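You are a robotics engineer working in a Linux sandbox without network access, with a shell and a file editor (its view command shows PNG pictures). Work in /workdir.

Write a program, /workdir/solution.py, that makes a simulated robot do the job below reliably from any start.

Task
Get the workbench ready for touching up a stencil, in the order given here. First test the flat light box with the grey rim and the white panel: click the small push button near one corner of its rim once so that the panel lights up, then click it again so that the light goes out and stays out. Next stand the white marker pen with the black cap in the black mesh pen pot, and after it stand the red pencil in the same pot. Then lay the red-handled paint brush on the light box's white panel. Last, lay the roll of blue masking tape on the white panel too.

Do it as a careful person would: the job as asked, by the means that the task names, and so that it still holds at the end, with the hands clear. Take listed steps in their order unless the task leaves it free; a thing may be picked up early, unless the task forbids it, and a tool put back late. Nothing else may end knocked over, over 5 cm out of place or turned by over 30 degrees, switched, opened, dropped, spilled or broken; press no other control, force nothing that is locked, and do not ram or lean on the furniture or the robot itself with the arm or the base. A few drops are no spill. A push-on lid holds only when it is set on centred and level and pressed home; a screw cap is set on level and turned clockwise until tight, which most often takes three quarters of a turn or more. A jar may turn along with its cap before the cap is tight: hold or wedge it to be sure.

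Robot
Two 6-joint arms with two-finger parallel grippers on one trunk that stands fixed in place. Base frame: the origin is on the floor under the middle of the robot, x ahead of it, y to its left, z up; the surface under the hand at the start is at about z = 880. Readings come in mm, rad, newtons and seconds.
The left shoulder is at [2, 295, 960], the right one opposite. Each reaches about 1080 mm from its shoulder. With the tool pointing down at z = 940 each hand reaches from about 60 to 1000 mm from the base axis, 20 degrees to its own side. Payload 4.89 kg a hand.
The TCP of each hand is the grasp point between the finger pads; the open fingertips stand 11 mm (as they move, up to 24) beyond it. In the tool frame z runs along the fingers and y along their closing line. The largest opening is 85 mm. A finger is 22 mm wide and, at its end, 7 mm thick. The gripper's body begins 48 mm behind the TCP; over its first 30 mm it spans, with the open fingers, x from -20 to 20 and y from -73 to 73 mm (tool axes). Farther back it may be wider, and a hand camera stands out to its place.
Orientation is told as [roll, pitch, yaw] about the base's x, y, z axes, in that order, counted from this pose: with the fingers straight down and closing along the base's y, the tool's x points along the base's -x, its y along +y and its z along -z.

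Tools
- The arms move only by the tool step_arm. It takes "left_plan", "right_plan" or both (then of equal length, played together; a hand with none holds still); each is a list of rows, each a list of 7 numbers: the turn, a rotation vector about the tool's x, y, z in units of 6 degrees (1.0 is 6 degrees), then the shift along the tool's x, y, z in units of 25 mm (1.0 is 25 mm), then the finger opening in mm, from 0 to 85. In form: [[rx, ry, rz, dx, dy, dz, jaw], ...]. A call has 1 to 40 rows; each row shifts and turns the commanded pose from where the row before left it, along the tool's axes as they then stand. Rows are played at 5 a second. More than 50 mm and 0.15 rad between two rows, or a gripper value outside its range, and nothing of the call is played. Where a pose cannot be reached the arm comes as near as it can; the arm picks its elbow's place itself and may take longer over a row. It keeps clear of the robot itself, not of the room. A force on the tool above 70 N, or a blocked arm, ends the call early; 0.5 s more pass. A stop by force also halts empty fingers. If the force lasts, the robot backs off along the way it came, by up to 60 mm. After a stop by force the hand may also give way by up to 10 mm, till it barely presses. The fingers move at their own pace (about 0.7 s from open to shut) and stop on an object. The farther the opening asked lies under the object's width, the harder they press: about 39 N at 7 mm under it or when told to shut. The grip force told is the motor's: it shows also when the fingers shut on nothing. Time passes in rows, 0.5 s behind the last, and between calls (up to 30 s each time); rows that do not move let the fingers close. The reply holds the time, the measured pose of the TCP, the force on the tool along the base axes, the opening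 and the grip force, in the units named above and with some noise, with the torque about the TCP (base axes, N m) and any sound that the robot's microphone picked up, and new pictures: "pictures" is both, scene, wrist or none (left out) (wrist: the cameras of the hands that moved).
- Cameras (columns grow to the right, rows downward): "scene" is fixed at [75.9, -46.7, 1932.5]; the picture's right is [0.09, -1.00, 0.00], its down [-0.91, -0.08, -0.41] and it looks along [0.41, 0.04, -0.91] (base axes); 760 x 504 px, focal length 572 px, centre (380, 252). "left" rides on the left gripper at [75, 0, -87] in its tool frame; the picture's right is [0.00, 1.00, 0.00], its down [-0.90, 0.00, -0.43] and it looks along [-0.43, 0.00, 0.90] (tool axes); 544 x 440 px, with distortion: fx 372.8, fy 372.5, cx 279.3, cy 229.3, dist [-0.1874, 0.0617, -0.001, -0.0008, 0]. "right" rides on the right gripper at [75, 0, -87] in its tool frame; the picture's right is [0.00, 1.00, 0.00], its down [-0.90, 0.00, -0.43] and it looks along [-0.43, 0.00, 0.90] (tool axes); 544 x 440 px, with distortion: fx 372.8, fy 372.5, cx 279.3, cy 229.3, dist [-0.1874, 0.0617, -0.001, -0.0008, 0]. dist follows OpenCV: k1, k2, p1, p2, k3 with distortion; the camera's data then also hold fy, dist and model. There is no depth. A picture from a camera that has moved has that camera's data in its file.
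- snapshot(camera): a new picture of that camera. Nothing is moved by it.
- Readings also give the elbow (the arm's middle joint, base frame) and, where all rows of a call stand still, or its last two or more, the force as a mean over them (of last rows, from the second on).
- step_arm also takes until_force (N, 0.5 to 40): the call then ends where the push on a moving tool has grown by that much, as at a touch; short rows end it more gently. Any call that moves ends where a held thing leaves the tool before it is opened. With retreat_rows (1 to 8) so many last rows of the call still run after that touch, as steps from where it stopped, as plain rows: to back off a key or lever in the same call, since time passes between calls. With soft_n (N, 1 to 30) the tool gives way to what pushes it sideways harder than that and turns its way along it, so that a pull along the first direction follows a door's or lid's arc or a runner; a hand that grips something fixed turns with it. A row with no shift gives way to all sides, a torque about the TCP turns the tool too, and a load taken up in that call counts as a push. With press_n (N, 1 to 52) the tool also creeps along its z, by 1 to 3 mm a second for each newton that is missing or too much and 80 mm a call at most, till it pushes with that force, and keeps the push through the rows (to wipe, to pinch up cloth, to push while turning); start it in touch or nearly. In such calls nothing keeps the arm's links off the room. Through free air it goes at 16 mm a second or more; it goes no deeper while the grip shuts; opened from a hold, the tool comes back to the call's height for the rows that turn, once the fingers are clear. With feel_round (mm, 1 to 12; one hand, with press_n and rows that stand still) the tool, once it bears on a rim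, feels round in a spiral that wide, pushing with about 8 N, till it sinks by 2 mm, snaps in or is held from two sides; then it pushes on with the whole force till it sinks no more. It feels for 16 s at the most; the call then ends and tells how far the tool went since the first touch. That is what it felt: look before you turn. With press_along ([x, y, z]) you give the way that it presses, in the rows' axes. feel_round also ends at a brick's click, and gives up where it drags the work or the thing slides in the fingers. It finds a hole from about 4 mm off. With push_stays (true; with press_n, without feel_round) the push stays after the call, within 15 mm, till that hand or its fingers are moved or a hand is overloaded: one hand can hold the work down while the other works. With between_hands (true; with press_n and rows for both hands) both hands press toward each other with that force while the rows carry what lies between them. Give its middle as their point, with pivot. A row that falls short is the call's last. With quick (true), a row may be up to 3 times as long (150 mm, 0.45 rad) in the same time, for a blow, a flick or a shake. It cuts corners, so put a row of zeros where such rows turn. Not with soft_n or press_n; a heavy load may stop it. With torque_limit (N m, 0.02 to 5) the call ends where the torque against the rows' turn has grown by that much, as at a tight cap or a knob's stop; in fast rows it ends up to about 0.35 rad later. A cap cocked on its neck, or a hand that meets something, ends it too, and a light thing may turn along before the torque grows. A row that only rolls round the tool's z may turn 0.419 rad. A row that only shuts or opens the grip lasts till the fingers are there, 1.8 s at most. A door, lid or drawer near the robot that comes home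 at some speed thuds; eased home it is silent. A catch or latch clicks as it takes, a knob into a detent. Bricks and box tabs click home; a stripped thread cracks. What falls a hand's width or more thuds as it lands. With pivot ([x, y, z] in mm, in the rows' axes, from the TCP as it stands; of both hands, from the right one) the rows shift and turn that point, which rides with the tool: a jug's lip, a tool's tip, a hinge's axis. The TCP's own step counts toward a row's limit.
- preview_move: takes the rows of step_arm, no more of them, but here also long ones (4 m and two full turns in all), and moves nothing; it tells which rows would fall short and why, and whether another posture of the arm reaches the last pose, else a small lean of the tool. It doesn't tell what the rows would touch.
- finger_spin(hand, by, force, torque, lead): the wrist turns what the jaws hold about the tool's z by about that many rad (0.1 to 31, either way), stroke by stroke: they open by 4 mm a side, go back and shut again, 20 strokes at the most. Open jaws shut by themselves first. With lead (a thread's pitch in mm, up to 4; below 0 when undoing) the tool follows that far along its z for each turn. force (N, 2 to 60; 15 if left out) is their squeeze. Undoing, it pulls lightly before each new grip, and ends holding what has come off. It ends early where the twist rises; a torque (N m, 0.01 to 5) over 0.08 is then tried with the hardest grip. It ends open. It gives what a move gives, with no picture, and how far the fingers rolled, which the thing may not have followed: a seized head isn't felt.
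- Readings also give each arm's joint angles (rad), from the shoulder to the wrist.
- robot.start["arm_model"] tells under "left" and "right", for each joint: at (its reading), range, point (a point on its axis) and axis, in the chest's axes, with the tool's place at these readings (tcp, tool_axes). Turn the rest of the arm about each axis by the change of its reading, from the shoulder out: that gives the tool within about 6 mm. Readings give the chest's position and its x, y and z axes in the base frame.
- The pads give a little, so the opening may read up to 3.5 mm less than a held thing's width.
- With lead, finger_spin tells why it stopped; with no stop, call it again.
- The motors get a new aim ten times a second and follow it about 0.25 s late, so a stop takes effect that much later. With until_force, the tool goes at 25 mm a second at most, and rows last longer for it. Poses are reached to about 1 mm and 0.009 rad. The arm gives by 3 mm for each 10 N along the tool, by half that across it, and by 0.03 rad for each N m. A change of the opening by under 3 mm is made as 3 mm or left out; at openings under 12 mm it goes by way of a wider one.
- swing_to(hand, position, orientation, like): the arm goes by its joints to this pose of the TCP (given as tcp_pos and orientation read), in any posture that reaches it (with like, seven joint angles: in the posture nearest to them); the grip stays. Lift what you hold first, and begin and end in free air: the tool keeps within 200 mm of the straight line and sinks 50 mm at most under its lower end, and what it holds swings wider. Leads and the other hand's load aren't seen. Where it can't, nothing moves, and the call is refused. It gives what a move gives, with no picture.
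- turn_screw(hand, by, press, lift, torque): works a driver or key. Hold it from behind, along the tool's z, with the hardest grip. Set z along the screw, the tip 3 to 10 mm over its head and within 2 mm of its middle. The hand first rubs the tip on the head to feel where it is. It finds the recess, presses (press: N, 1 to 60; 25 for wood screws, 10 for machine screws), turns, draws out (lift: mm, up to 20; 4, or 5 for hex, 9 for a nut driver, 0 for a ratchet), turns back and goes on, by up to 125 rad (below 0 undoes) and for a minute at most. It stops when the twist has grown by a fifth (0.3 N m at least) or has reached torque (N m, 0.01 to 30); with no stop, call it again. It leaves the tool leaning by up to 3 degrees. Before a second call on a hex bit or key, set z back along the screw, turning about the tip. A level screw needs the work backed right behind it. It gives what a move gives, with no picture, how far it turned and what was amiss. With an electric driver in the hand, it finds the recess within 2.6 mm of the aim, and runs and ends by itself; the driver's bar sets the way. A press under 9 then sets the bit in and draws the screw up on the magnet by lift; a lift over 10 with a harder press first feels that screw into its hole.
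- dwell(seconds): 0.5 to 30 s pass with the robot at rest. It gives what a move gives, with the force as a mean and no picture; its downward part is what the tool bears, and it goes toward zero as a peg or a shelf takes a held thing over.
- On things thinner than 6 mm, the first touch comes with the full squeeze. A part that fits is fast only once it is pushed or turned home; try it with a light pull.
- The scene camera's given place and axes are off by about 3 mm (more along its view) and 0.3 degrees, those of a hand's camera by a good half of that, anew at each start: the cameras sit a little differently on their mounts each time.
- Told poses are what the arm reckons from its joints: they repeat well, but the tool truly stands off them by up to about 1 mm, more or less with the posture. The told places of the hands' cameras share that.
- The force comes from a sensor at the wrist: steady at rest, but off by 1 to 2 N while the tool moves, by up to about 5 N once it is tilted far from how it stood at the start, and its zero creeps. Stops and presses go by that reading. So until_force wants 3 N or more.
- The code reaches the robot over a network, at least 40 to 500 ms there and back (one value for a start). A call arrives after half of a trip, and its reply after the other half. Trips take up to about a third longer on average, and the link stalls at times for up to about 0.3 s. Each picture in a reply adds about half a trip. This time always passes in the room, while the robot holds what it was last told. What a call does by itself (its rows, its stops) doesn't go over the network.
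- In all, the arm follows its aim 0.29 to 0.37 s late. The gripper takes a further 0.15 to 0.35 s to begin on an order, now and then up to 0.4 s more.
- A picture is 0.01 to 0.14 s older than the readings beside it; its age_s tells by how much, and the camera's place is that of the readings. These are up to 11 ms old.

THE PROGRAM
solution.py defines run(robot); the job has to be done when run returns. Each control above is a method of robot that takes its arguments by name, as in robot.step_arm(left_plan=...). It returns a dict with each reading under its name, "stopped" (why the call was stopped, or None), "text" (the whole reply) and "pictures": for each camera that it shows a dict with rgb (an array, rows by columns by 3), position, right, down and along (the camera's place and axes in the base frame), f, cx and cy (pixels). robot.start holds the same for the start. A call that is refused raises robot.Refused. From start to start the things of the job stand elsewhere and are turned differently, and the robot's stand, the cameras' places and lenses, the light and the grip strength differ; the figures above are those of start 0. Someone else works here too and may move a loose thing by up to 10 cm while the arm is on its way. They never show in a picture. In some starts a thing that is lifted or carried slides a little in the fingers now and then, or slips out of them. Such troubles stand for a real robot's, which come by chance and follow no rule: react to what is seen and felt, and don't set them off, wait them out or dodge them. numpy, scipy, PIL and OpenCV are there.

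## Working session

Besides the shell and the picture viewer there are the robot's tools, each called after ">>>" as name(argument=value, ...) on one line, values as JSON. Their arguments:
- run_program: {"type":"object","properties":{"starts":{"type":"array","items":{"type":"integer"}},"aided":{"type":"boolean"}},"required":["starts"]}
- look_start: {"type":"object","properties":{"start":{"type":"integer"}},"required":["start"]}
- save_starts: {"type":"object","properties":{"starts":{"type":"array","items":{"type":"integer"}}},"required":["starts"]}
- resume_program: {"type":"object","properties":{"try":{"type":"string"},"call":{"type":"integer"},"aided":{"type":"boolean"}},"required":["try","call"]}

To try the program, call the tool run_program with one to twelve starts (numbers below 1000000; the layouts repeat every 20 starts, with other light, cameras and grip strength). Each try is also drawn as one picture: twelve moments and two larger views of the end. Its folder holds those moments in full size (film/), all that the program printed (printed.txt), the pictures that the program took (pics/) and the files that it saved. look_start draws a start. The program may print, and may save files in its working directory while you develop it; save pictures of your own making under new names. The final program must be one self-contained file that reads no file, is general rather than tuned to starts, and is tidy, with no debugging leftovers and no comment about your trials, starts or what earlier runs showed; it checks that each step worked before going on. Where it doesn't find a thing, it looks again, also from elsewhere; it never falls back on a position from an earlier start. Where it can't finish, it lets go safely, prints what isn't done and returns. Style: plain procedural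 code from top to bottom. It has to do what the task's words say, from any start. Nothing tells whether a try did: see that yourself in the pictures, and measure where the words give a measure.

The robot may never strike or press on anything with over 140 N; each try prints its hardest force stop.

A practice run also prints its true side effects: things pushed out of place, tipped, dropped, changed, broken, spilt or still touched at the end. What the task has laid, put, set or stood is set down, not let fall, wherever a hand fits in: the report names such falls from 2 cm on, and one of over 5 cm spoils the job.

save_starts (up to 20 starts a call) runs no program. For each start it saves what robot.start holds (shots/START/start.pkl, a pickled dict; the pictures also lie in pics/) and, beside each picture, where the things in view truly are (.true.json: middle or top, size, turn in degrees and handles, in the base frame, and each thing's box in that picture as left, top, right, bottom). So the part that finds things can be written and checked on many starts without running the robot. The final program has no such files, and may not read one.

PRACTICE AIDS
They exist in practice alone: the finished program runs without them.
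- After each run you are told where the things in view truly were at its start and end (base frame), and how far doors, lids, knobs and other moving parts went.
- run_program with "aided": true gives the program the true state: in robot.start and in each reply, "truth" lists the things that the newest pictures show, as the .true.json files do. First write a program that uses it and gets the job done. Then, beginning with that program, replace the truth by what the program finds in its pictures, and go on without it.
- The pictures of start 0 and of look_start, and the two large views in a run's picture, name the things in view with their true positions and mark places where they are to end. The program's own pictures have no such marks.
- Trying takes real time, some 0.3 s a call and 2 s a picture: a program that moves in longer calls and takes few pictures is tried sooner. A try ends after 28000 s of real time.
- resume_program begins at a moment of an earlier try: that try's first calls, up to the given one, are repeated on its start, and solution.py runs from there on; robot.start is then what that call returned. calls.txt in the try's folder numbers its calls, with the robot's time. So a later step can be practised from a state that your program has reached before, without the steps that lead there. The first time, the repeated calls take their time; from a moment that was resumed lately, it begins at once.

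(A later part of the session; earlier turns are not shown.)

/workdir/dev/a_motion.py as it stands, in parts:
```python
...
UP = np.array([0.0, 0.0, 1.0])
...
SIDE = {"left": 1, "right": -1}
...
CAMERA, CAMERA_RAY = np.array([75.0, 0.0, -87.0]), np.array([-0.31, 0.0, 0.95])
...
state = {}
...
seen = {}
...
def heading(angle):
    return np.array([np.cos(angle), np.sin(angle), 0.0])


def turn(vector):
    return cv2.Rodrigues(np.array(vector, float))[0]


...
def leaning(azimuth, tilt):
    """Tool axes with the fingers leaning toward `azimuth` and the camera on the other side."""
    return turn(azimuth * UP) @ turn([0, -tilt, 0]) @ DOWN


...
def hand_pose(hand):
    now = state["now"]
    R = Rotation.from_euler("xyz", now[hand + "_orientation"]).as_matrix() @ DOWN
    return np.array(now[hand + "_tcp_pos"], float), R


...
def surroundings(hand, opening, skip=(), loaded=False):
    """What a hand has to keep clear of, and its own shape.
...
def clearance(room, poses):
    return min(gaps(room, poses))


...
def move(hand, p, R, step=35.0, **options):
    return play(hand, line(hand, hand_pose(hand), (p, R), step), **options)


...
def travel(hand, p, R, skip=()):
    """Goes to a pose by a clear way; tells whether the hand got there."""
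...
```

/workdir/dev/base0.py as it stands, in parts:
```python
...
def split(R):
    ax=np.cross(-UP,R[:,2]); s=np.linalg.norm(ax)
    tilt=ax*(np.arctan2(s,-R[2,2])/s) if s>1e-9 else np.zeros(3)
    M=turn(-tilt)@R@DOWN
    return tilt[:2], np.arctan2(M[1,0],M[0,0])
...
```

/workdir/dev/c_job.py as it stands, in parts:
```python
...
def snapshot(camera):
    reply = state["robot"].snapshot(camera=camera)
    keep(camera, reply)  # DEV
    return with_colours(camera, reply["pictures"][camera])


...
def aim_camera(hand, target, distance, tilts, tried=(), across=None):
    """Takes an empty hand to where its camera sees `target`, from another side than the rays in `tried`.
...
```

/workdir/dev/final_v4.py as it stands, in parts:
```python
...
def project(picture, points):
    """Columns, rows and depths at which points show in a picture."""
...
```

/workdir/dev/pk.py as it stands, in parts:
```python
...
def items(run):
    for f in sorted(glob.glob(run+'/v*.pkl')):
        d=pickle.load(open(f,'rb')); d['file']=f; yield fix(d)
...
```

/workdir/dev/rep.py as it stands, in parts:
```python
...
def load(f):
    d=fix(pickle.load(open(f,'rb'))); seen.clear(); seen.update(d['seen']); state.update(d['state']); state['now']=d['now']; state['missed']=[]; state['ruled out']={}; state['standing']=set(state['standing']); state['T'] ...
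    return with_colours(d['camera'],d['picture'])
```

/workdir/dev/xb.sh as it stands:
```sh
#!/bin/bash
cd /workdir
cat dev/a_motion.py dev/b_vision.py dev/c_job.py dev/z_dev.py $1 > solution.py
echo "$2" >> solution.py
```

```bash
cd /workdir && f=runs/028_start130/log.txt; ls runs/028*/log.txt; grep -n -i "tape" $f | cut -c1-180 | tail -30; tail -45 $f | cut -c1-180; grep -n "DEV" dev/c_job.py | cut -c1-200
```

```text
runs/028_start130/log.txt
runs/028_start131/log.txt
runs/028_start132/log.txt
runs/028_start133/log.txt
runs/028_start134/log.txt
runs/028_start135/log.txt
runs/028_start136/log.txt
runs/028_start137/log.txt
runs/028_start138/log.txt
runs/028_start139/log.txt
12:    see scene tape  (0.94, 1.0) ([225.0, 158.0, 898.0], [0.0, 0.0, 1.0]) ERR [ 1. -0. -8.] tilt 14/0
20:    see scene tape  (0.94, 1.0) ([225.0, 158.0, 898.0], [0.0, 0.0, 1.0]) ERR [ 1. -0. -8.] tilt 14/0
38:    see scene tape  (0.95, 1.0) ([225.0, 158.0, 898.0], [0.0, 0.0, 1.0]) ERR [ 1. -0. -8.] tilt 14/0
70:    see scene tape  (0.95, 1.0) ([225.0, 158.0, 898.0], [0.0, 0.0, 1.0]) ERR [ 1. -0. -8.] tilt 14/0
128:    see scene tape  (0.94, 1.0) ([225.0, 158.0, 898.0], [0.0, 0.0, 1.0]) ERR [ 1. -0. -8.] tilt 14/0
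180:    see scene tape  (0.94, 1.0) ([225.0, 158.0, 898.0], [0.0, 0.0, 1.0]) ERR [ 1. -0. -8.] tilt 14/0
212:    see scene tape  (0.95, 1.0) ([225.0, 158.0, 898.0], [0.0, 0.0, 1.0]) ERR [ 1. -0. -8.] tilt 14/0
219:STEP tape
227:    see scene tape  (0.93, 1.0) ([225.0, 158.0, 898.0], [0.0, 0.0, 1.0]) ERR [ 1. -0. -8.] tilt 14/0
230:grasp tape left [225.3 204.8 914.4] [-0. -0. -1.] [-1.  0.  0.] 38.0
234:    see left tape  (1.0, 0.9) ([225.0, 158.0, 908.0], [0.03, -0.25, 0.97]) ERR [ 1. -0.  2.] tilt 14/14
235:grasp tape left [192.1 121.7 916.7] [-0.03  0.25 -0.97] [-0.69  0.69  0.2 ] 38.0
239:    see left tape  (1.0, 0.95) ([225.0, 156.0, 906.0], [0.02, -0.24, 0.97]) ERR [ 1. -2.  0.] tilt 14/14
240:grasp tape left [192.  120.2 915.1] [-0.02  0.24 -0.97] [-0.69  0.69  0.19] 38.0
245:    see left tape low (1.0, 0.55) ([225.0, 157.0, 906.0], [0.03, -0.24, 0.97]) ERR [ 1. -1.  0.] tilt 14/14
251:drag tape 150.0 1.2
253:SPY lifted tape (array([-0.2, -1.4,  0.1]), 15)
257:SPY over box tape (array([ 0.6, -1.6,  0.3]), 1)
271:    see left tape  (1.0, 0.95) ([622.0, -61.0, 916.0], [0.0, 0.02, 1.0]) ERR [ 1. -0.  2.] tilt 0/1
281:    see scene tape  (1.0, 1.0) ([621.0, -61.0, 916.0], [0.0, 0.02, 1.0]) ERR [-0.  0.  2.] tilt 0/1
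    see left tape  (1.0, 0.95) ([225.0, 156.0, 906.0], [0.02, -0.24, 0.97]) ERR [ 1. -2.  0.] tilt 14/14
grasp tape left [192.  120.2 915.1] [-0.02  0.24 -0.97] [-0.69  0.69  0.19] 38.0
  t250 l [ 194.6   96.9 1012.3] err [0.5 0.5 0.1] F [1.3, 1.0, 1.0] jaw 38.5 0.1 
  t252 l [ 194.6   97.1 1012.3] err [0.  0.2 0. ] F [1.2, 0.8, 1.2] jaw 38.5 0.1 
  t256 l [192.1 119.  924.2] err [-0.1  0.7  1.4] F [1.1, 0.5, 1.2] jaw 38.5 0.0 
PIC 33 left
    see left tape low (1.0, 0.55) ([225.0, 157.0, 906.0], [0.03, -0.24, 0.97]) ERR [ 1. -1.  0.] tilt 14/14
  t258 l [191.9 119.8 914.6] err [-0.1 -0.4 -0.5] F [1.6, 0.9, 0.9] jaw 38.5 0.2 
  t261 l [191.5 119.9 914.6] err [-0.4  0.1  0. ] F [0.1, 0.9, 1.1] jaw 19.5 33.8 
  t269 l [ 192.1  122.4 1035. ] err [0.6 2.5 0.4] F [1.6, 1.0, -0.5] jaw 19.5 34.4 
  t272 l [ 191.8  123.  1064.8] err [0.3 3.1 0.2] F [1.6, 0.9, 0.3] jaw 19.5 34.1 
  t274 l [ 191.8  123.  1064.7] err [ 0.   0.  -0.1] F [1.6, 0.8, 0.1] jaw 19.5 33.9 
drag tape 150.0 1.2
PIC 34 left
SPY lifted tape (array([-0.2, -1.4,  0.1]), 15)
   route left 30 15.0 [25, 35] 1246
  t282 l [ 598.1 -100.   966.1] err [0.7 0.8 0.6] F [0.4, 0.6, 0.1] jaw 19.2 33.4 
PIC 35 left
SPY over box tape (array([ 0.6, -1.6,  0.3]), 1)
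  t287 l [ 597.9 -100.1  931.5] err [ 0.5  0.7 11. ] F [1.1, 0.6, 1.1] jaw 19.2 33.7 stopped in row 20 (left hand): the force on the tool changed by as much as was asked; the comma
  t289 l [ 598.  -100.1  931.7] err [0.1 0.  0.2] F [0.5, 0.6, 1.2] jaw 19.2 33.5 
laid at 1.2
PIC 36 scene
    see scene box  (0.89, 0.75) ([579.0, -157.0, 902.0], [1.0, 0.0, 0.0]) ERR [-1.  3.  0.] tilt None/90
    see scene iron  (0.83, 0.46) ([505.0, 190.0, 898.0], [1.0, -0.02, 0.0]) ERR [-1.  4.] tilt 0/90
    see scene pot  (0.49, 1.0) ([235.0, 39.0, 880.0], [1.0, 0.0, 0.0]) ERR [2. 1.] tilt 0/90
    see scene brush  (0.98, 0.83) ([526.0, -204.0, 910.0], [-0.0, 1.0, 0.0]) ERR [-0.  2.  0.] tilt 0/90
    see any marker standing (0.38, 1.0) ([210.0, 41.0, 953.0], [-0.04, -0.25, 0.97]) ERR [-39.  -2.   4.] tilt 18/15
    see any pencil standing (0.82, 1.0) ([242.0, 55.0, 957.0], [-0.44, -0.38, -0.81]) ERR [2. 2. 2.] tilt 63/35
  t295 l [ 598.  -100.1  931.7] err [0. 0. 0.] F [0.5, 0.7, 0.7] jaw 41.5 0.0 
  t297 l [ 597.6 -100.4 1031.6] err [-0.3 -0.9 -0.1] F [0.6, 0.4, 0.4] jaw 41.5 0.0 
PIC 37 left
    see left tape  (1.0, 0.95) ([622.0, -61.0, 916.0], [0.0, 0.02, 1.0]) ERR [ 1. -0.  2.] tilt 0/1
    see left brush  (0.88, 0.78) ([527.0, -206.0, 910.0], [0.02, 1.0, 0.0]) ERR [ 1. -0.  0.] tilt 0/90
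STEP final
   route left 16 2.4 [47, 92] 1130
  t302 l [ 419.6  345.  1131.6] err [-0.4  0.   1.6] F [0.8, 0.8, 1.0] jaw 41.5 0.1 
PIC 38 scene
    see scene box  (0.89, 0.95) ([579.0, -159.0, 902.0], [1.0, -0.0, 0.0]) ERR [-1.  1.  0.] tilt None/90
    see scene iron  (0.72, 1.0) ([505.0, 187.0, 898.0], [1.0, 0.0, 0.0]) ERR [-1.  1.] tilt 0/90
    see scene pot  (0.51, 1.0) ([235.0, 39.0, 880.0], [1.0, 0.0, 0.0]) ERR [2. 1.] tilt 0/90
    see scene brush  (0.98, 1.0) ([526.0, -205.0, 910.0], [0.0, 1.0, 0.0]) ERR [-0.  1.  0.] tilt 0/90
    see scene tape  (1.0, 1.0) ([621.0, -61.0, 916.0], [0.0, 0.02, 1.0]) ERR [-0.  0.  2.] tilt 0/1
    see any marker standing (0.38, 1.0) ([210.0, 41.0, 953.0], [-0.04, -0.25, 0.97]) ERR [-39.  -2.   4.] tilt 18/15
    see any pencil standing (0.82, 1.0) ([242.0, 54.0, 957.0], [-0.44, -0.38, -0.81]) ERR [2. 1. 2.] tilt 63/36
7:    keep(camera, reply)  # DEV
32:    report("any", name, fit, "standing")  # DEV
45:        report("scene", name, fit)  # DEV
56:    report(hand, name, fit)  # DEV
63:                    report(hand, neighbour, closer)  # DEV
162:        report(hand, "button", fit)  # DEV
207:            log("glow", round(float(glow(plan[0], view)), 2), lit)  # DEV
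284:        log("LOST", state["held"][hand]["name"])  # DEV
312:        log("drag", state["held"][hand]["name"], height, round(drag, 1))  # DEV
328:    report(hand, name, fit, "low")  # DEV
372:    log("draw", name, hand, p.round(), away.round(2))  # DEV
389:        snapshot(hand); log("   true", state["T"].get(TRUE[name], {}).get("centre"))  # DEV
407:        log("grasp", name, hand, p.round(1), R[:, 2].round(2), R[:, 0].round(2), opening)  # DEV
413:                spy(hand, "lifted")  # DEV
457:    log("release", max(options, key=lambda option: option[0])[1::2] if options else None)  # DEV
475:        report(watcher, "pot", pot)  # DEV
479:            report(watcher, name, pen, "held")  # DEV
501:            log("in", round(hand_pose(hand)[0][2] - p[2], 1), (pot[0] - seen["pot"][0]).round(), np.round(pot[2:4], 2))  # DEV
560:        spy(hand, "over box")  # DEV
567:        log("laid at", round(hand_pose(hand)[0][2] - p[2], 1))  # DEV
625:            log("STEP", name)  # DEV
630:            log("STEP final")  # DEV
```

```bash
cd /workdir && cat > dev/cordstats.py <<'E'
import glob,re,numpy as np
num=lambda s:[float(x) for x in re.findall(r'-?\d+\.?\d*',s)]
for f in sorted(glob.glob('runs/*/log.txt')):
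    L=open(f).read().split('\n')
    g=m=None
    out=[]
    for i,l in enumerate(L):
        if l.startswith('grasp tape'): g=l; gi=i
        if 'tape low' in l and '([' in l: m=num(l[l.index('(['):l.index('])')]); 
        if l.startswith('drag tape') and m and g:
            v=num(g); p=np.array(v[:3]); c=np.array(m[:3]); ax=m[3:6]
            az=np.degrees(np.arctan2(*(p-c)[[1,0]]))%360
            low=np.degrees(np.arctan2(ax[1],ax[0]))%360
            stops=[x for x in L[gi:i] if 'stopped' in x and 'changed by' not in x]
            if not out: out.append('%s %s c=%s tilt %2.0f low az %3.0f grasp az %3.0f'%(f[5:17],g.split()[2][0],c.astype(int),np.degrees(np.arccos(min(1,ax[2]))),low,az))
            out.append(l[10:]+(' STOP' if stops else ''))
    if out: print(' | '.join(out))
E
python3 dev/cordstats.py
```

```text
022_start100 l c=[275 208 902] tilt 14 low az 275 grasp az 269 | 150.0 1.3
022_start102 l c=[275 199 904] tilt 11 low az 273 grasp az 270 | 150.0 1.5
022_start110 l c=[222 157 908] tilt 14 low az 277 grasp az 227 | 150.0 1.5
022_start111 l c=[322 256 908] tilt 14 low az 270 grasp az 269 | 150.0 0.9
022_start112 l c=[325 207 903] tilt 14 low az 277 grasp az 241 | 150.0 1.8
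022_start113 l c=[325 154 902] tilt 14 low az 268 grasp az 269 | 150.0 1.3
022_start114 l c=[255 152 902] tilt 11 low az 288 grasp az 255 | 150.0 1.6
022_start115 l c=[224 264 904] tilt 11 low az 270 grasp az 270 | 150.0 1.3
023_start114 l c=[228 151 901] tilt 11 low az 264 grasp az 269 | 150.0 3.6 STOP | 150.0 1.9 STOP
023_start116 l c=[226 152 901] tilt 11 low az 270 grasp az 270 | 150.0 1.6
023_start117 l c=[275 259 906] tilt 14 low az 272 grasp az 270 | 150.0 1.4
023_start118 l c=[217 222 916] tilt 24 low az 274 grasp az 269 | 150.0 1.3
023_start119 l c=[325 208 903] tilt 14 low az 270 grasp az 270 | 150.0 0.4
023_start120 l c=[275 208 905] tilt 14 low az 272 grasp az 268 | 150.0 1.7
023_start121 l c=[322 109 905] tilt 14 low az 277 grasp az 270 | 150.0 1.8
023_start122 l c=[274 207 905] tilt 14 low az 272 grasp az 269 | 150.0 1.7
023_start123 l c=[325 257 903] tilt 14 low az 277 grasp az 227 | 150.0 1.2
023_start124 l c=[274 205 907] tilt 14 low az 277 grasp az 270 | 150.0 1.6
028_start130 l c=[225 157 906] tilt 14 low az 277 grasp az 228 | 150.0 1.2
028_start131 l c=[323 260 901] tilt 14 low az 277 grasp az 270 | 150.0 1.9
028_start132 l c=[328 200 901] tilt 11 low az 276 grasp az 242 | 150.0 1.9
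028_start133 l c=[324 159 906] tilt 14 low az 270 grasp az 270 | 150.0 1.1
028_start134 l c=[223 157 909] tilt 14 low az 272 grasp az 270 | 150.0 1.1
028_start135 l c=[225 264 905] tilt 16 low az 277 grasp az 270 | 150.0 1.9
028_start136 l c=[222 158 907] tilt 14 low az 272 grasp az 269 | 150.0 0.4
028_start137 l c=[273 259 907] tilt 14 low az 272 grasp az 284 | 150.0 2.0
028_start138 l c=[226 209 906] tilt 14 low az 268 grasp az 254 | 150.0 1.2
028_start139 l c=[324 210 904] tilt 14 low az 268 grasp az 269 | 150.0 1.7
```

```bash
cd /workdir && cat > dev/x_lift2.py <<'E'


def begin(robot, jaw=0.0):
    seen.clear()
    state.update({"robot": robot, "now": robot.start, "jaw": {"left": jaw, "right": 85.0}, "held": dict.fromkeys(SIDE),
                  "tint": dict.fromkeys(["scene", *SIDE], np.ones(3)), "standing": set(), "missed": [], "ruled out": {}})
    seen["box"] = (np.array([680., -60, 902]), heading(0))
    seen["iron"] = (np.array([605., 285, 898]), heading(0))
    seen["pot"] = (np.array([348., 144, 880]), heading(0))


def run(robot):
    begin(robot)
    p, R = hand_pose("left")
    print(p, R.round(2))
    best = None
    room = surroundings("right", 85)
    for tilt in (60, 50, 40):
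        for az in (20, 10, 30, 0, 40):
            for spin in (0, np.pi):
                for dist in (300, 340, 380):
                    Rw = leaning(np.radians(az), np.radians(tilt)) @ turn([0, 0, spin])
                    pw = np.array([350, 280, 960.]) - Rw @ CAMERA - dist * Rw @ CAMERA_RAY
                    if best is None and clearance(room, [(pw, Rw)]) > 10 and travel("right", pw, Rw):
                        best = (tilt, az, spin, dist)
    if not best:
        best = aim_camera("right", p + [30, 60, 50], 380, (55, 45, 35))
    print(best)
    snapshot("right")
    for k in range(10):
        p = p + 20 * UP
        for _ in range(3):
            stop = move("left", p, R, step=3)
            if stop:
                print("stop", stop[:200])
            else:
                break
        moving = state["now"]["left_wrist_force"]
        state["now"] = robot.dwell(seconds=0.6)
        snapshot("right")
        iron = state["T"].get("iron", {}).get("centre")
        snapshot("left")
        print(int(hand_pose("left")[0][2]), moving, state["now"]["left_wrist_force"], state["now"]["left_wrist_torque"], state["now"]["left_opening"], iron)
    print(state["T"].get("iron cord"))
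E
dev/xb.sh dev/x_lift2.py ''
```

```text
(no output)
```

>>> resume_program(try="032_start403", call=100, aided=true)

```text
start 403: the program ran to its end; ended at 292 s after 42 calls; force stops 0; side effects: masking tape is still touched; picture: runs/033_start403/film.png
truly, at the start (base frame, mm): light box power button middle [820.0, 105.0, 902.0], slid to -0.0 (shut 0.0, open 2.0); black marker middle [448.0, 55.0, 888.0], turned 90.0 degrees; pen pot middle [348.0, 144.0, 929.0], turned -98.0 degrees; pencil middle [420.0, -180.0, 884.0], turned 90.0 degrees; paint brush middle [347.0, -91.0, 888.0], turned -81.0 degrees; light box top top [671.0, -60.0, 902.0], turned 90.0 degrees; masking tape middle [324.0, 258.0, 906.0], turned 73.0 degrees; marker cap middle [498.0, 55.0, 888.0], turned 90.0 degrees; light box middle [680.0, -60.0, 891.0], turned 90.0 degrees; iron heat dial middle [590.0, 285.0, 967.0], turned to 0.0 degrees (shut 0.0, open 270.0)
truly, at the end (base frame, mm): light box power button middle [820.0, 105.0, 902.0], slid to -0.0 (shut 0.0, open 2.0); black marker middle [362.0, 154.0, 945.0], turned 26.0 degrees; pen pot middle [347.0, 147.0, 929.0], turned -98.0 degrees; pencil middle [358.0, 134.0, 955.0], turned 157.0 degrees; paint brush middle [620.0, -101.0, 910.0], turned -90.0 degrees; light box top top [671.0, -60.0, 902.0], turned 90.0 degrees; masking tape middle [323.0, 259.0, 1102.0], turned 69.0 degrees; marker cap middle [378.0, 157.0, 993.0], turned 26.0 degrees; iron heat dial middle [596.0, 291.0, 967.0], turned to 0.0 degrees (shut 0.0, open 270.0); mixing cup middle [395.0, 500.0, 928.0], turned 90.0 degrees; stirring stick middle [320.0, 500.0, 882.0], turned 90.0 degrees; iron middle [611.0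, 291.0, 964.0], turned -179.0 degrees; ceramic iron rest middle [605.0, 285.0, 884.0], turned 90.0 degrees; iron cord middle [605.0, 336.0, 902.0]
truly, parts that move: light box power button slides from 0 (shut) to 2 (open) mm: -0 at the start, -0 to 2 on the way, -0 at the end; iron heat dial turns from 0 (shut) to 270 (open) degrees: 0 at the start, 0 to 0 on the way, 0 at the end; heat gun switch slides from 0 (shut) to 12 (open) mm: -0 at the start, -0 to -0 on the way, -0 at the end; kitchen scale tare button slides from 0 (shut) to 2 (open) mm: -0 at the start, -0 to -0 on the way, -0 at the end; left workbench drawer slides from 0 (shut) to 385 (open) mm: 0 at the start, 0 to 0 on the way, 0 at the end
[289.1 223.4 914.9] [[-0.69  0.73 -0.03]
 [ 0.7   0.67  0.25]
 [ 0.2   0.15 -0.97]]
(60, 20, 0, 300)
934 [-2.0, 0.7, -1.5] [-0.3, 0.2, 0.0] [-0.14, -0.05, -0.1] 19.0 [611.0, 291.0, 964.0]
954 [-1.1, 0.2, -1.0] [-1.1, 0.3, -0.6] [-0.2, 0.02, -0.07] 19.0 [611.0, 291.0, 964.0]
975 [-0.7, 0.4, -0.5] [-0.7, 0.5, -0.4] [-0.15, -0.06, -0.04] 19.0 [611.0, 291.0, 964.0]
994 [-0.3, 0.5, -0.6] [-0.6, 1.1, -0.4] [-0.21, -0.04, -0.05] 19.0 [611.0, 291.0, 964.0]
1014 [0.2, 0.7, -0.3] [-0.4, 0.5, -0.1] [-0.15, -0.04, -0.05] 19.0 [611.0, 291.0, 964.0]
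1035 [-0.3, 0.8, -0.4] [-0.5, 0.6, -0.8] [-0.12, -0.05, -0.04] 19.0 [611.0, 291.0, 964.0]
1055 [-0.2, 0.7, -0.8] [-0.3, 0.9, -0.8] [-0.16, -0.01, -0.04] 19.0 [611.0, 291.0, 964.0]
1074 [-0.4, 0.5, -0.6] [-0.5, 0.5, -0.7] [-0.12, -0.03, -0.03] 19.0 [611.0, 291.0, 964.0]
1094 [-0.5, 0.2, -0.3] [-0.6, 0.0, -0.4] [-0.08, -0.06, -0.04] 19.0 [611.0, 291.0, 964.0]
1115 [-0.5, 0.6, -0.6] [-0.5, 0.2, 0.1] [-0.1, -0.05, -0.04] 19.0 [611.0, 291.0, 964.0]
{'name': 'iron cord', 'centre': [605.0, 336.0, 902.0], 'corners': [[349.0, 362.0, 883.0], [332.0, 292.0, 893.0], [877.0, 260.0, 1030.0], [809.0, 375.0, 883.0]], 'top_z': 1030.0}
```

```bash
cd /workdir && cat > dev/sheetp.py <<'E'
import cv2,numpy as np,sys,glob
d=sys.argv[1]; cam=sys.argv[2]; cols=int(sys.argv[3]) if len(sys.argv)>3 else 4
fs=sorted(glob.glob(d+'/pics/*_'+cam+'.png'))
if len(sys.argv)>4: fs=eval('fs['+sys.argv[4]+']')
ims=[]
for f in fs:
    im=cv2.resize(cv2.imread(f),(440,356)); cv2.putText(im,f.split('/')[-1][:-4],(5,20),0,0.7,(0,255,255),2); ims.append(im)
while len(ims)%cols: ims.append(ims[0]*0)
cv2.imwrite('/tmp/a.png',np.vstack([np.hstack(ims[i:i+cols]) for i in range(0,len(ims),cols)]))
print(len(fs))
E
python3 dev/sheetp.py runs/033_start403 right 4
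```

```text
11
```

View /tmp/a.png

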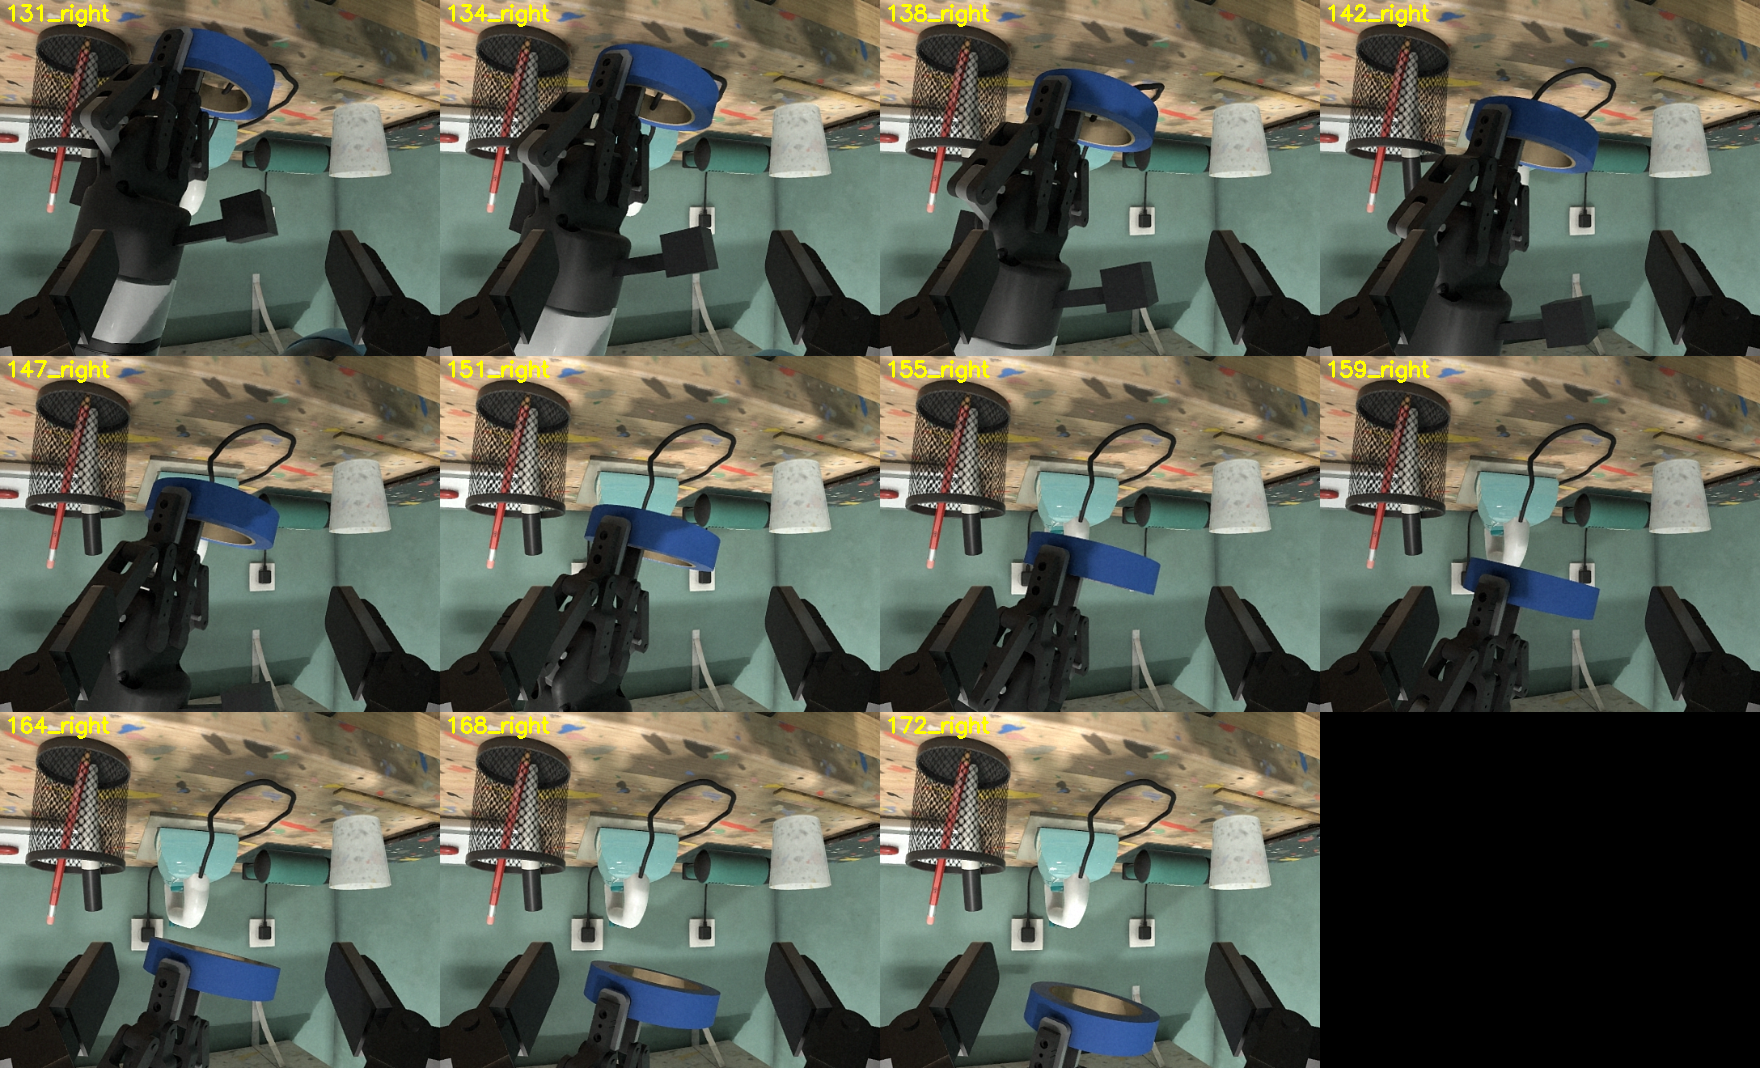

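```bash
cd /workdir && cat > dev/x_lift3.py <<'E'


def run(robot):
    seen.clear()
    state.update({"robot": robot, "now": robot.start, "jaw": {"left": 0.0, "right": 85.0}, "held": dict.fromkeys(SIDE),
                  "tint": dict.fromkeys(["scene", *SIDE], np.ones(3)), "standing": set(), "missed": [], "ruled out": {}})
    p, R = hand_pose("left")

    def tell(tag):
        reply = robot.snapshot(camera="scene")
        T = {t["name"]: t for t in reply.get("truth") or []}
        print(tag, int(hand_pose("left")[0][2] - p[2]), state["now"]["left_wrist_force"], T.get("iron", {}).get("centre"), T.get("iron heat dial", {}).get("centre"), T.get("iron cord", {}).get("corners", [])[:2])
    if FIRST:
        tell("first")
    for offset, step, wait in PLAN:
        stop = move("left", p + offset, R, step=step)
        if stop:
            print(stop[:150])
        if wait:
            state["now"] = robot.dwell(seconds=wait)
        tell("")
E
dev/xb.sh dev/x_lift3.py 'FIRST=True; PLAN=[([0,0,150],3,1)]'
```

```text
(no output)
```

>>> resume_program(try="032_start403", call=100, aided=true)

```text
start 403: the program ran to its end; ended at 259 s after 5 calls; force stops 0; side effects: masking tape is still touched; picture: runs/034_start403/film.png
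truly, at the start (base frame, mm): light box power button middle [820.0, 105.0, 902.0], slid to -0.0 (shut 0.0, open 2.0); black marker middle [448.0, 55.0, 888.0], turned 90.0 degrees; pen pot middle [348.0, 144.0, 929.0], turned -98.0 degrees; pencil middle [420.0, -180.0, 884.0], turned 90.0 degrees; paint brush middle [347.0, -91.0, 888.0], turned -81.0 degrees; light box top top [671.0, -60.0, 902.0], turned 90.0 degrees; masking tape middle [324.0, 258.0, 906.0], turned 73.0 degrees; marker cap middle [498.0, 55.0, 888.0], turned 90.0 degrees; light box middle [680.0, -60.0, 891.0], turned 90.0 degrees; iron heat dial middle [590.0, 285.0, 967.0], turned to 0.0 degrees (shut 0.0, open 270.0)
truly, at the end (base frame, mm): light box power button middle [820.0, 105.0, 902.0], slid to -0.0 (shut 0.0, open 2.0); black marker middle [362.0, 154.0, 945.0], turned 26.0 degrees; pen pot middle [347.0, 147.0, 929.0], turned -98.0 degrees; pencil middle [358.0, 134.0, 955.0], turned 157.0 degrees; paint brush middle [620.0, -101.0, 910.0], turned -90.0 degrees; light box top top [671.0, -60.0, 902.0], turned 90.0 degrees; masking tape middle [319.0, 259.0, 1050.0], turned 67.0 degrees; marker cap middle [378.0, 157.0, 993.0], turned 26.0 degrees; mixing cup middle [395.0, 500.0, 928.0], turned 90.0 degrees; stirring stick middle [320.0, 500.0, 882.0], turned 90.0 degrees; spare black shirt panel middle [579.0, -485.0, 880.0], its own corners [[843.0, -686.0, 880.0], [848.0, -288.0, 880.0], [314.0, -313.0, 880.0], [314.0, -650.0, 880.0]], 100% lying open; iron heat dial middle [602.0, 290.0, 967.0], turned to 0.0 degrees (shut 0.0, open 270.0); iron middle [617.0, 290.0, 964.0], turned 180.0 degrees; ceramic iron rest middle [605.0, 285.0, 884.0], turned 90.0 degrees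; iron cord middle [608.0, 338.0, 904.0]; kitchen scale tare button middle [339.0, 625.0, 899.0], slid to -0.0 (shut 0.0, open 2.0)
truly, parts that move: light box power button slides from 0 (shut) to 2 (open) mm: -0 at the start, -0 to -0 on the way, -0 at the end; iron heat dial turns from 0 (shut) to 270 (open) degrees: 0 at the start, 0 to 0 on the way, 0 at the end; kitchen scale tare button slides from 0 (shut) to 2 (open) mm: -0 at the start, -0 to -0 on the way, -0 at the end
first 0 [1.3, 0.0, 1.7] [605.0, 285.0, 964.0] [590.0, 285.0, 967.0] [[330.0, 297.0, 889.0], [877.0, 260.0, 1030.0]]
 147 [-0.4, 0.6, -0.3] [617.0, 290.0, 964.0] [602.0, 290.0, 967.0] [[355.0, 361.0, 884.0], [339.0, 287.0, 907.0]]
```

```bash
cd /workdir && dev/xb.sh dev/x_lift3.py 'FIRST=False; PLAN=[([0,0,h],1,0) for h in (5,10,15,20,25,30,40,50,60,80)]+[([0,0,150],3,1)]'
```

```text
(no output)
```

>>> resume_program(try="032_start403", call=100, aided=true)

```text
start 403: the program ran to its end; ended at 283 s after 23 calls; force stops 0; side effects: masking tape is still touched; picture: runs/035_start403/film.png
truly, at the start (base frame, mm): light box power button middle [820.0, 105.0, 902.0], slid to -0.0 (shut 0.0, open 2.0); black marker middle [448.0, 55.0, 888.0], turned 90.0 degrees; pen pot middle [348.0, 144.0, 929.0], turned -98.0 degrees; pencil middle [420.0, -180.0, 884.0], turned 90.0 degrees; paint brush middle [347.0, -91.0, 888.0], turned -81.0 degrees; light box top top [671.0, -60.0, 902.0], turned 90.0 degrees; masking tape middle [324.0, 258.0, 906.0], turned 73.0 degrees; marker cap middle [498.0, 55.0, 888.0], turned 90.0 degrees; light box middle [680.0, -60.0, 891.0], turned 90.0 degrees; iron heat dial middle [590.0, 285.0, 967.0], turned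 to 0.0 degrees (shut 0.0, open 270.0)
truly, at the end (base frame, mm): light box power button middle [820.0, 105.0, 902.0], slid to -0.0 (shut 0.0, open 2.0); black marker middle [362.0, 154.0, 945.0], turned 26.0 degrees; pen pot middle [347.0, 147.0, 929.0], turned -98.0 degrees; pencil middle [358.0, 134.0, 955.0], turned 157.0 degrees; paint brush middle [620.0, -101.0, 910.0], turned -90.0 degrees; light box top top [671.0, -60.0, 902.0], turned 90.0 degrees; masking tape middle [324.0, 258.0, 1054.0], turned 71.0 degrees; marker cap middle [378.0, 157.0, 993.0], turned 26.0 degrees; iron heat dial middle [595.0, 290.0, 967.0], turned to 0.0 degrees (shut 0.0, open 270.0); mixing cup middle [395.0, 500.0, 928.0], turned 90.0 degrees; stirring stick middle [320.0, 500.0, 882.0], turned 90.0 degrees; spare black shirt panel middle [579.0, -485.0, 880.0], its own corners [[843.0, -686.0, 880.0], [848.0, -288.0, 880.0], [314.0, -313.0, 880.0], [314.0, -650.0, 880.0]], 100% lying open; iron middle [610.0, 291.0, 964.0], turned -177.0 degrees; ceramic iron rest middle [605.0, 285.0, 884.0], turned 90.0 degrees; iron cord middle [604.0, 335.0, 901.0]; kitchen scale tare button middle [339.0, 625.0, 899.0], slid to -0.0 (shut 0.0, open 2.0)
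truly, parts that move: light box power button slides from 0 (shut) to 2 (open) mm: -0 at the start, -0 to -0 on the way, -0 at the end; iron heat dial turns from 0 (shut) to 270 (open) degrees: 0 at the start, 0 to 0 on the way, 0 at the end; kitchen scale tare button slides from 0 (shut) to 2 (open) mm: -0 at the start, -0 to -0 on the way, -0 at the end
 8 [11.6, 3.8, 1.5] [613.0, 291.0, 964.0] [598.0, 290.0, 967.0] [[350.0, 351.0, 883.0], [336.0, 284.0, 895.0]]
 6 [3.3, 1.3, 0.8] [610.0, 291.0, 964.0] [595.0, 290.0, 967.0] [[335.0, 347.0, 894.0], [320.0, 279.0, 908.0]]
 13 [-2.7, -0.6, -1.6] [610.0, 291.0, 964.0] [595.0, 290.0, 967.0] [[335.0, 348.0, 892.0], [320.0, 285.0, 907.0]]
 20 [-0.6, 0.8, -0.2] [610.0, 291.0, 964.0] [595.0, 290.0, 967.0] [[348.0, 360.0, 883.0], [333.0, 288.0, 888.0]]
 24 [-0.3, 1.1, -0.2] [610.0, 291.0, 964.0] [595.0, 290.0, 967.0] [[348.0, 360.0, 883.0], [333.0, 288.0, 888.0]]
 29 [-0.4, 0.4, -0.3] [610.0, 291.0, 964.0] [595.0, 290.0, 967.0] [[348.0, 360.0, 883.0], [333.0, 288.0, 888.0]]
 40 [-0.4, 0.6, -0.4] [610.0, 291.0, 964.0] [595.0, 290.0, 967.0] [[348.0, 360.0, 883.0], [333.0, 288.0, 888.0]]
 49 [-0.8, 0.5, -0.1] [610.0, 291.0, 964.0] [595.0, 290.0, 967.0] [[348.0, 360.0, 883.0], [333.0, 288.0, 888.0]]
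 60 [-0.3, 0.5, -0.6] [610.0, 291.0, 964.0] [595.0, 290.0, 967.0] [[348.0, 360.0, 883.0], [333.0, 288.0, 888.0]]
 80 [-0.1, 1.0, -0.2] [610.0, 291.0, 964.0] [595.0, 290.0, 967.0] [[348.0, 360.0, 883.0], [333.0, 288.0, 888.0]]
 149 [-0.5, 0.4, -0.3] [610.0, 291.0, 964.0] [595.0, 290.0, 967.0] [[348.0, 360.0, 883.0], [333.0, 288.0, 888.0]]
```

```bash
cd /workdir && dev/xb.sh dev/x_lift3.py 'FIRST=False; PLAN=[(o,1.5,0) for o in ([-3.5,0,5],[-6.5,0,10],[-11,0,20],[-16,0,34],[-20,0,50],[-21,0,68])]+[([-10,0,150],3,1)]'
```

```text
(no output)
```

>>> resume_program(try="032_start403", call=100, aided=true)

```text
start 403: the program ran to its end; ended at 270 s after 15 calls; force stops 0; side effects: masking tape is still touched; picture: runs/036_start403/film.png
truly, at the start (base frame, mm): light box power button middle [820.0, 105.0, 902.0], slid to -0.0 (shut 0.0, open 2.0); black marker middle [448.0, 55.0, 888.0], turned 90.0 degrees; pen pot middle [348.0, 144.0, 929.0], turned -98.0 degrees; pencil middle [420.0, -180.0, 884.0], turned 90.0 degrees; paint brush middle [347.0, -91.0, 888.0], turned -81.0 degrees; light box top top [671.0, -60.0, 902.0], turned 90.0 degrees; masking tape middle [324.0, 258.0, 906.0], turned 73.0 degrees; marker cap middle [498.0, 55.0, 888.0], turned 90.0 degrees; light box middle [680.0, -60.0, 891.0], turned 90.0 degrees; iron heat dial middle [590.0, 285.0, 967.0], turned to 0.0 degrees (shut 0.0, open 270.0)
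truly, at the end (base frame, mm): light box power button middle [820.0, 105.0, 902.0], slid to -0.0 (shut 0.0, open 2.0); black marker middle [362.0, 154.0, 945.0], turned 26.0 degrees; pen pot middle [347.0, 147.0, 929.0], turned -98.0 degrees; pencil middle [358.0, 134.0, 955.0], turned 157.0 degrees; paint brush middle [620.0, -101.0, 910.0], turned -90.0 degrees; light box top top [671.0, -60.0, 902.0], turned 90.0 degrees; masking tape middle [312.0, 259.0, 1053.0], turned 75.0 degrees; marker cap middle [378.0, 157.0, 993.0], turned 26.0 degrees; mixing cup middle [395.0, 500.0, 928.0], turned 90.0 degrees; iron heat dial middle [590.0, 285.0, 967.0], turned to 0.0 degrees (shut 0.0, open 270.0); stirring stick middle [320.0, 500.0, 882.0], turned 90.0 degrees; spare black shirt panel middle [579.0, -485.0, 880.0], its own corners [[843.0, -686.0, 880.0], [848.0, -288.0, 880.0], [314.0, -313.0, 880.0], [314.0, -650.0, 880.0]], 100% lying open; iron middle [604.0, 285.0, 964.0], turned 180.0 degrees; iron cord middle [601.0, 337.0, 901.0]; ceramic iron rest middle [605.0, 285.0, 884.0], turned 90.0 degrees; kitchen scale tare button middle [339.0, 625.0, 899.0], slid to -0.0 (shut 0.0, open 2.0)
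truly, parts that move: light box power button slides from 0 (shut) to 2 (open) mm: -0 at the start, -0 to -0 on the way, -0 at the end; iron heat dial turns from 0 (shut) to 270 (open) degrees: 0 at the start, 0 to 0 on the way, 0 at the end; kitchen scale tare button slides from 0 (shut) to 2 (open) mm: -0 at the start, -0 to -0 on the way, -0 at the end
 4 [1.2, 0.0, -0.3] [605.0, 285.0, 964.0] [590.0, 285.0, 967.0] [[347.0, 362.0, 883.0], [328.0, 295.0, 894.0]]
 9 [1.2, 0.3, -0.2] [605.0, 285.0, 964.0] [590.0, 285.0, 967.0] [[344.0, 359.0, 884.0], [326.0, 293.0, 898.0]]
 19 [1.9, 0.8, -1.1] [605.0, 285.0, 964.0] [590.0, 285.0, 967.0] [[338.0, 354.0, 886.0], [322.0, 289.0, 906.0]]
 34 [3.2, 1.0, -0.4] [605.0, 285.0, 964.0] [590.0, 285.0, 967.0] [[335.0, 350.0, 894.0], [319.0, 286.0, 918.0]]
 50 [-0.2, 0.6, -0.4] [604.0, 285.0, 964.0] [590.0, 285.0, 967.0] [[324.0, 300.0, 888.0], [877.0, 260.0, 1030.0]]
 68 [-0.3, 0.6, -0.6] [604.0, 285.0, 964.0] [590.0, 285.0, 967.0] [[324.0, 300.0, 888.0], [877.0, 260.0, 1030.0]]
 148 [-0.5, 0.4, 0.3] [604.0, 285.0, 964.0] [590.0, 285.0, 967.0] [[324.0, 300.0, 888.0], [877.0, 260.0, 1030.0]]
```

```bash
cd /workdir && python3 - <<'E'
import cv2,numpy as np,json
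import importlib.util
spec=importlib.util.spec_from_file_location('s','dev/final_v4.py'); s=importlib.util.module_from_spec(spec); spec.loader.exec_module(s)
out=[]
for f,iron in (('runs/033_start403/pics/168_right',(611,291)),('runs/032_start403/pics/114_scene',(605,285)),('runs/032_start403/pics/151_left',(611,291))):
    im=cv2.imread(f+'.png'); j=json.load(open(f+'.json'))
    pic={k:np.array(v) if isinstance(v,list) else v for k,v in j.items()}
    if not out: print(j.keys())
    Z=4
    P=np.array([[iron[0]+a,iron[1],z] for a in (-135,-125,-115) for z in (960,970,980,990)],float)
    c,r,_=s.project(pic,P)
    big=cv2.resize(im,None,fx=Z,fy=Z,interpolation=cv2.INTER_CUBIC)
    for p,x,y in zip(P,c,r):
        cv2.circle(big,(int(x*Z),int(y*Z)),3,{-135:(0,0,255),-125:(0,255,0),-115:(255,0,0)}[int(p[0]-iron[0])],-1)
        if int(p[0]-iron[0])==-135: cv2.putText(big,str(int(p[2])),(int(x*Z)+6,int(y*Z)),0,0.4,(0,255,255),1)
    big=cv2.copyMakeBorder(big,300,300,300,300,0)
    x,y=int(c.mean()*Z)+300,int(r.mean()*Z)+300
    out.append(big[y-250:y+250,x-250:x+250])
cv2.imwrite('/tmp/a.png',np.hstack(out))
E
```

```text
dict_keys(['position', 'right', 'down', 'along', 'f', 'cx', 'cy', 'fy', 'dist', 'model', 'age_s'])
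```

View /tmp/a.png

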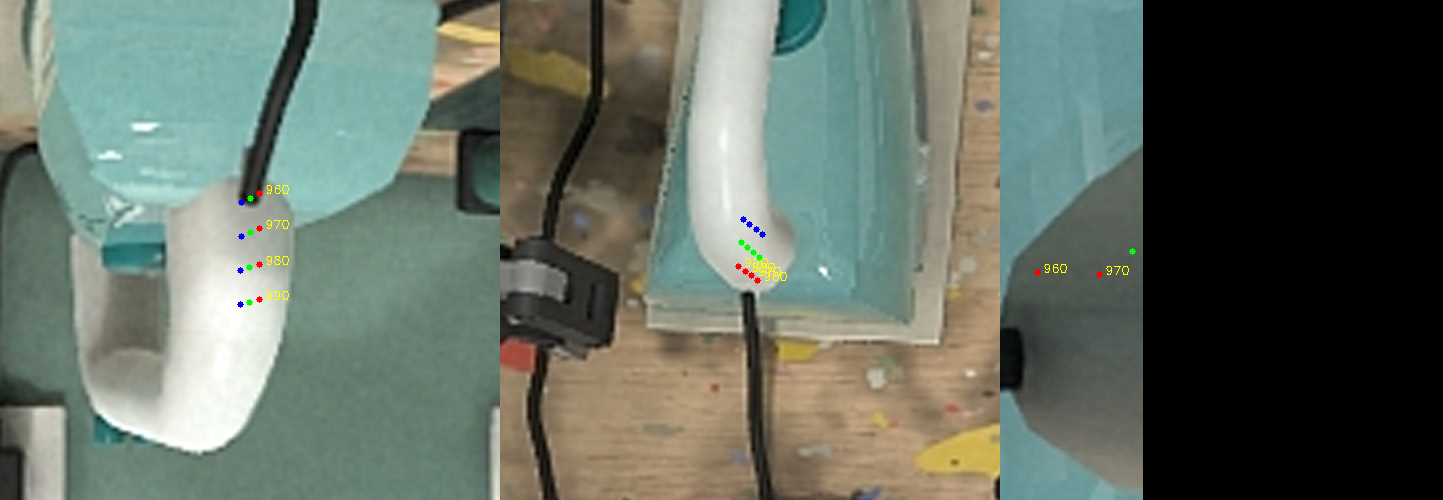

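```bash
cd /workdir && cat dev/ed.py; grep -n "stopped" runs/020*/log.txt runs/02[3-8]*/log.txt | grep -v "changed by as much" | cut -c1-220; grep -n "LIFT" dev/*_*.py | grep -v final | cut -c1-170; sed -n 300,325p dev/c_job.py; cat dev/gripcall.py
```

```text
def sub(f,a,b):
    f='/workdir/dev/'+f; s=open(f).read(); assert s.count(a)==1,(f,a,s.count(a)); open(f,'w').write(s.replace(a,b))
def func(f,name,new):
    import re
    f='/workdir/dev/'+f; s=open(f).read(); a=s.index('def %s('%name); m=re.search(r'\n\n\n(?=\S)',s[a:]); b=a+m.start()+1 if m else len(s)
    open(f,'w').write(s[:a]+new.strip('\n')+'\n'+s[b:] if new.strip() else s[:a]+s[b+2:])
A,B,C='a_motion.py','b_vision.py','c_job.py'
runs/020_start102/log.txt:199:  t255 l [278.  153.  928.3] err [  2.9   2.8 -99.2] F [1.7, 0.5, -1.2] jaw 16.8 45.5 stopped in row 8 (left hand): the force on the tool passed its limit at 80 N (the readings are from afte
runs/020_start103/log.txt:175:  t200 r [ 627.  -135.3  958.3] err [ 0.4  1.2 44.6] F [-0.7, 0.1, -0.2] jaw 38.4 1.4 stopped in row 1 (right hand): the held thing left the tool; the commanded pose is now the measured one
runs/020_start107/log.txt:112:  t127 r [ 438.2  -79.4 1132.5] err [  0.1 -73.4 -49.6] F [-0.3, -0.1, -0.1] jaw 0.0 25.6 stopped in row 15 (right hand): the held thing left the tool; the commanded pose is now the measured
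runs/023_start114/log.txt:223:  t248 l [223.2  93.  986.3] err [ -3.4  -7.5 -41.5] F [2.8, 2.5, -2.0] jaw 16.6 30.0 stopped in row 29 (left hand): the force on the tool passed its limit at 109 N (the readings are from af
runs/023_start116/log.txt:128:  t141 r [ 349.  -165.7 1037.5] err [  11.5 -207.7 -145.4] F [0.4, -0.6, 0.1] jaw 0.0 19.2 stopped in row 7 (right hand): the held thing left the tool; the commanded pose is now the measured
runs/023_start116/log.txt:158:  t172 r [ 361.3 -231.   936.7] err [-0.2  0.1 -0.3] F [-0.4, -1.3, 0.4] jaw 0.0 20.3 stopped in row 10 (right hand): the held thing left the tool; the commanded pose is now the measured one
runs/023_start116/log.txt:176:  t195 r [ 359.7 -234.5  936.2] err [-0.4  0.1 -0.6] F [-1.1, -0.7, -0.5] jaw 0.0 20.1 stopped in row 10 (right hand): the held thing left the tool; the commanded pose is now the measured on
runs/023_start117/log.txt:148:  t166 r [ 342.7  -62.4 1010.3] err [ -46.7 -206.1 -172. ] F [-0.2, 0.5, -0.7] jaw 0.0 35.5 stopped in row 6 (right hand): the held thing left the tool; the commanded pose is now the measure
runs/023_start117/log.txt:234:  t271 r [401.8  -7.7 942.6] err [-173.3   63.8  -16. ] F [0.6, 0.3, -0.2] jaw 17.2 2.1 stopped in row 6 (right hand): the held thing left the tool; the commanded pose is now the measured on
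runs/023_start120/log.txt:129:  t146 r [ 383.8 -114.5 1047.3] err [ -30.4 -191.2 -135.2] F [-0.3, 0.0, -0.3] jaw 0.0 19.5 stopped in row 9 (right hand): the held thing left the tool; the commanded pose is now the measure
runs/023_start120/log.txt:158:  t177 r [ 396.4 -165.4  936.6] err [-0.2 -0.1  0.1] F [2.6, 0.7, 0.8] jaw 0.0 20.5 stopped in row 10 (right hand): the held thing left the tool; the commanded pose is now the measured one
runs/023_start120/log.txt:249:  t300 r [263.8 -63.5 931.6] err [ 0.2 -0.1 -0.1] F [0.0, 0.0, -1.3] jaw 40.0 0.0 stopped in row 10 (right hand): the held thing left the tool; the commanded pose is now the measured one
dev/a_motion.py:41:LIFT = {"marker": 30.0, "pencil": 30.0, "brush": 30.0, "tape": 150.0}
dev/c_job.py:260:                gap = clearance(room, [*approach, (p + LIFT[name] * UP, R)])
dev/c_job.py:308:    least = LIFT[state["held"][hand]["name"]]
    if holding(hand):
        shift(hand, (BENCH + 5 - hand_pose(hand)[0][2]) * UP, step=3, until_force=6)
        let_go(hand)


def lift_free(hand, unloaded):
    """Lifts the held thing straight up, and higher while something drags at it; sets it down if it stays caught."""
    p, R = hand_pose(hand)
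    least = LIFT[state["held"][hand]["name"]]
    for height in least + np.array([0, 0, 20, 40, 60, 60]):
        stopped = move(hand, p + height * UP, R, step=3)
        drag = np.linalg.norm(force_at_rest(hand) - unloaded)
        log("drag", state["held"][hand]["name"], height, round(drag, 1))  # DEV
        if not holding(hand):
            return False
        if not stopped and drag < 3:
            return True
    put_back(hand)
    return False


def close_in(hand, name, p, R, width):
    """Goes from above a thing down to it and lifts it, unless it has moved meanwhile."""
    middle, direction = seen[name]
    unloaded = force_at_rest(hand)
    if move(hand, p - 8 * R[:, 2], R, step=5, until_force=6):
import sys,re
for r in sys.argv[1:]:
    L=open(f'runs/{r}/log.txt').read().split('STEP tape')[1].split('\n')
    for l in L:
        m=re.match(r'\s+t(\d+) l .*jaw (1[5-8]\.\d) (\d+\.\d)',l)
        if m:
            t=int(m.group(1)); break
    c=[l.split() for l in open(f'runs/{r}/calls.txt') if l[0].isdigit()]
    print(r,[(x[0],x[1],x[3]) for x in c if abs(float(x[1])-t)<=0.51], m.group(3))
```

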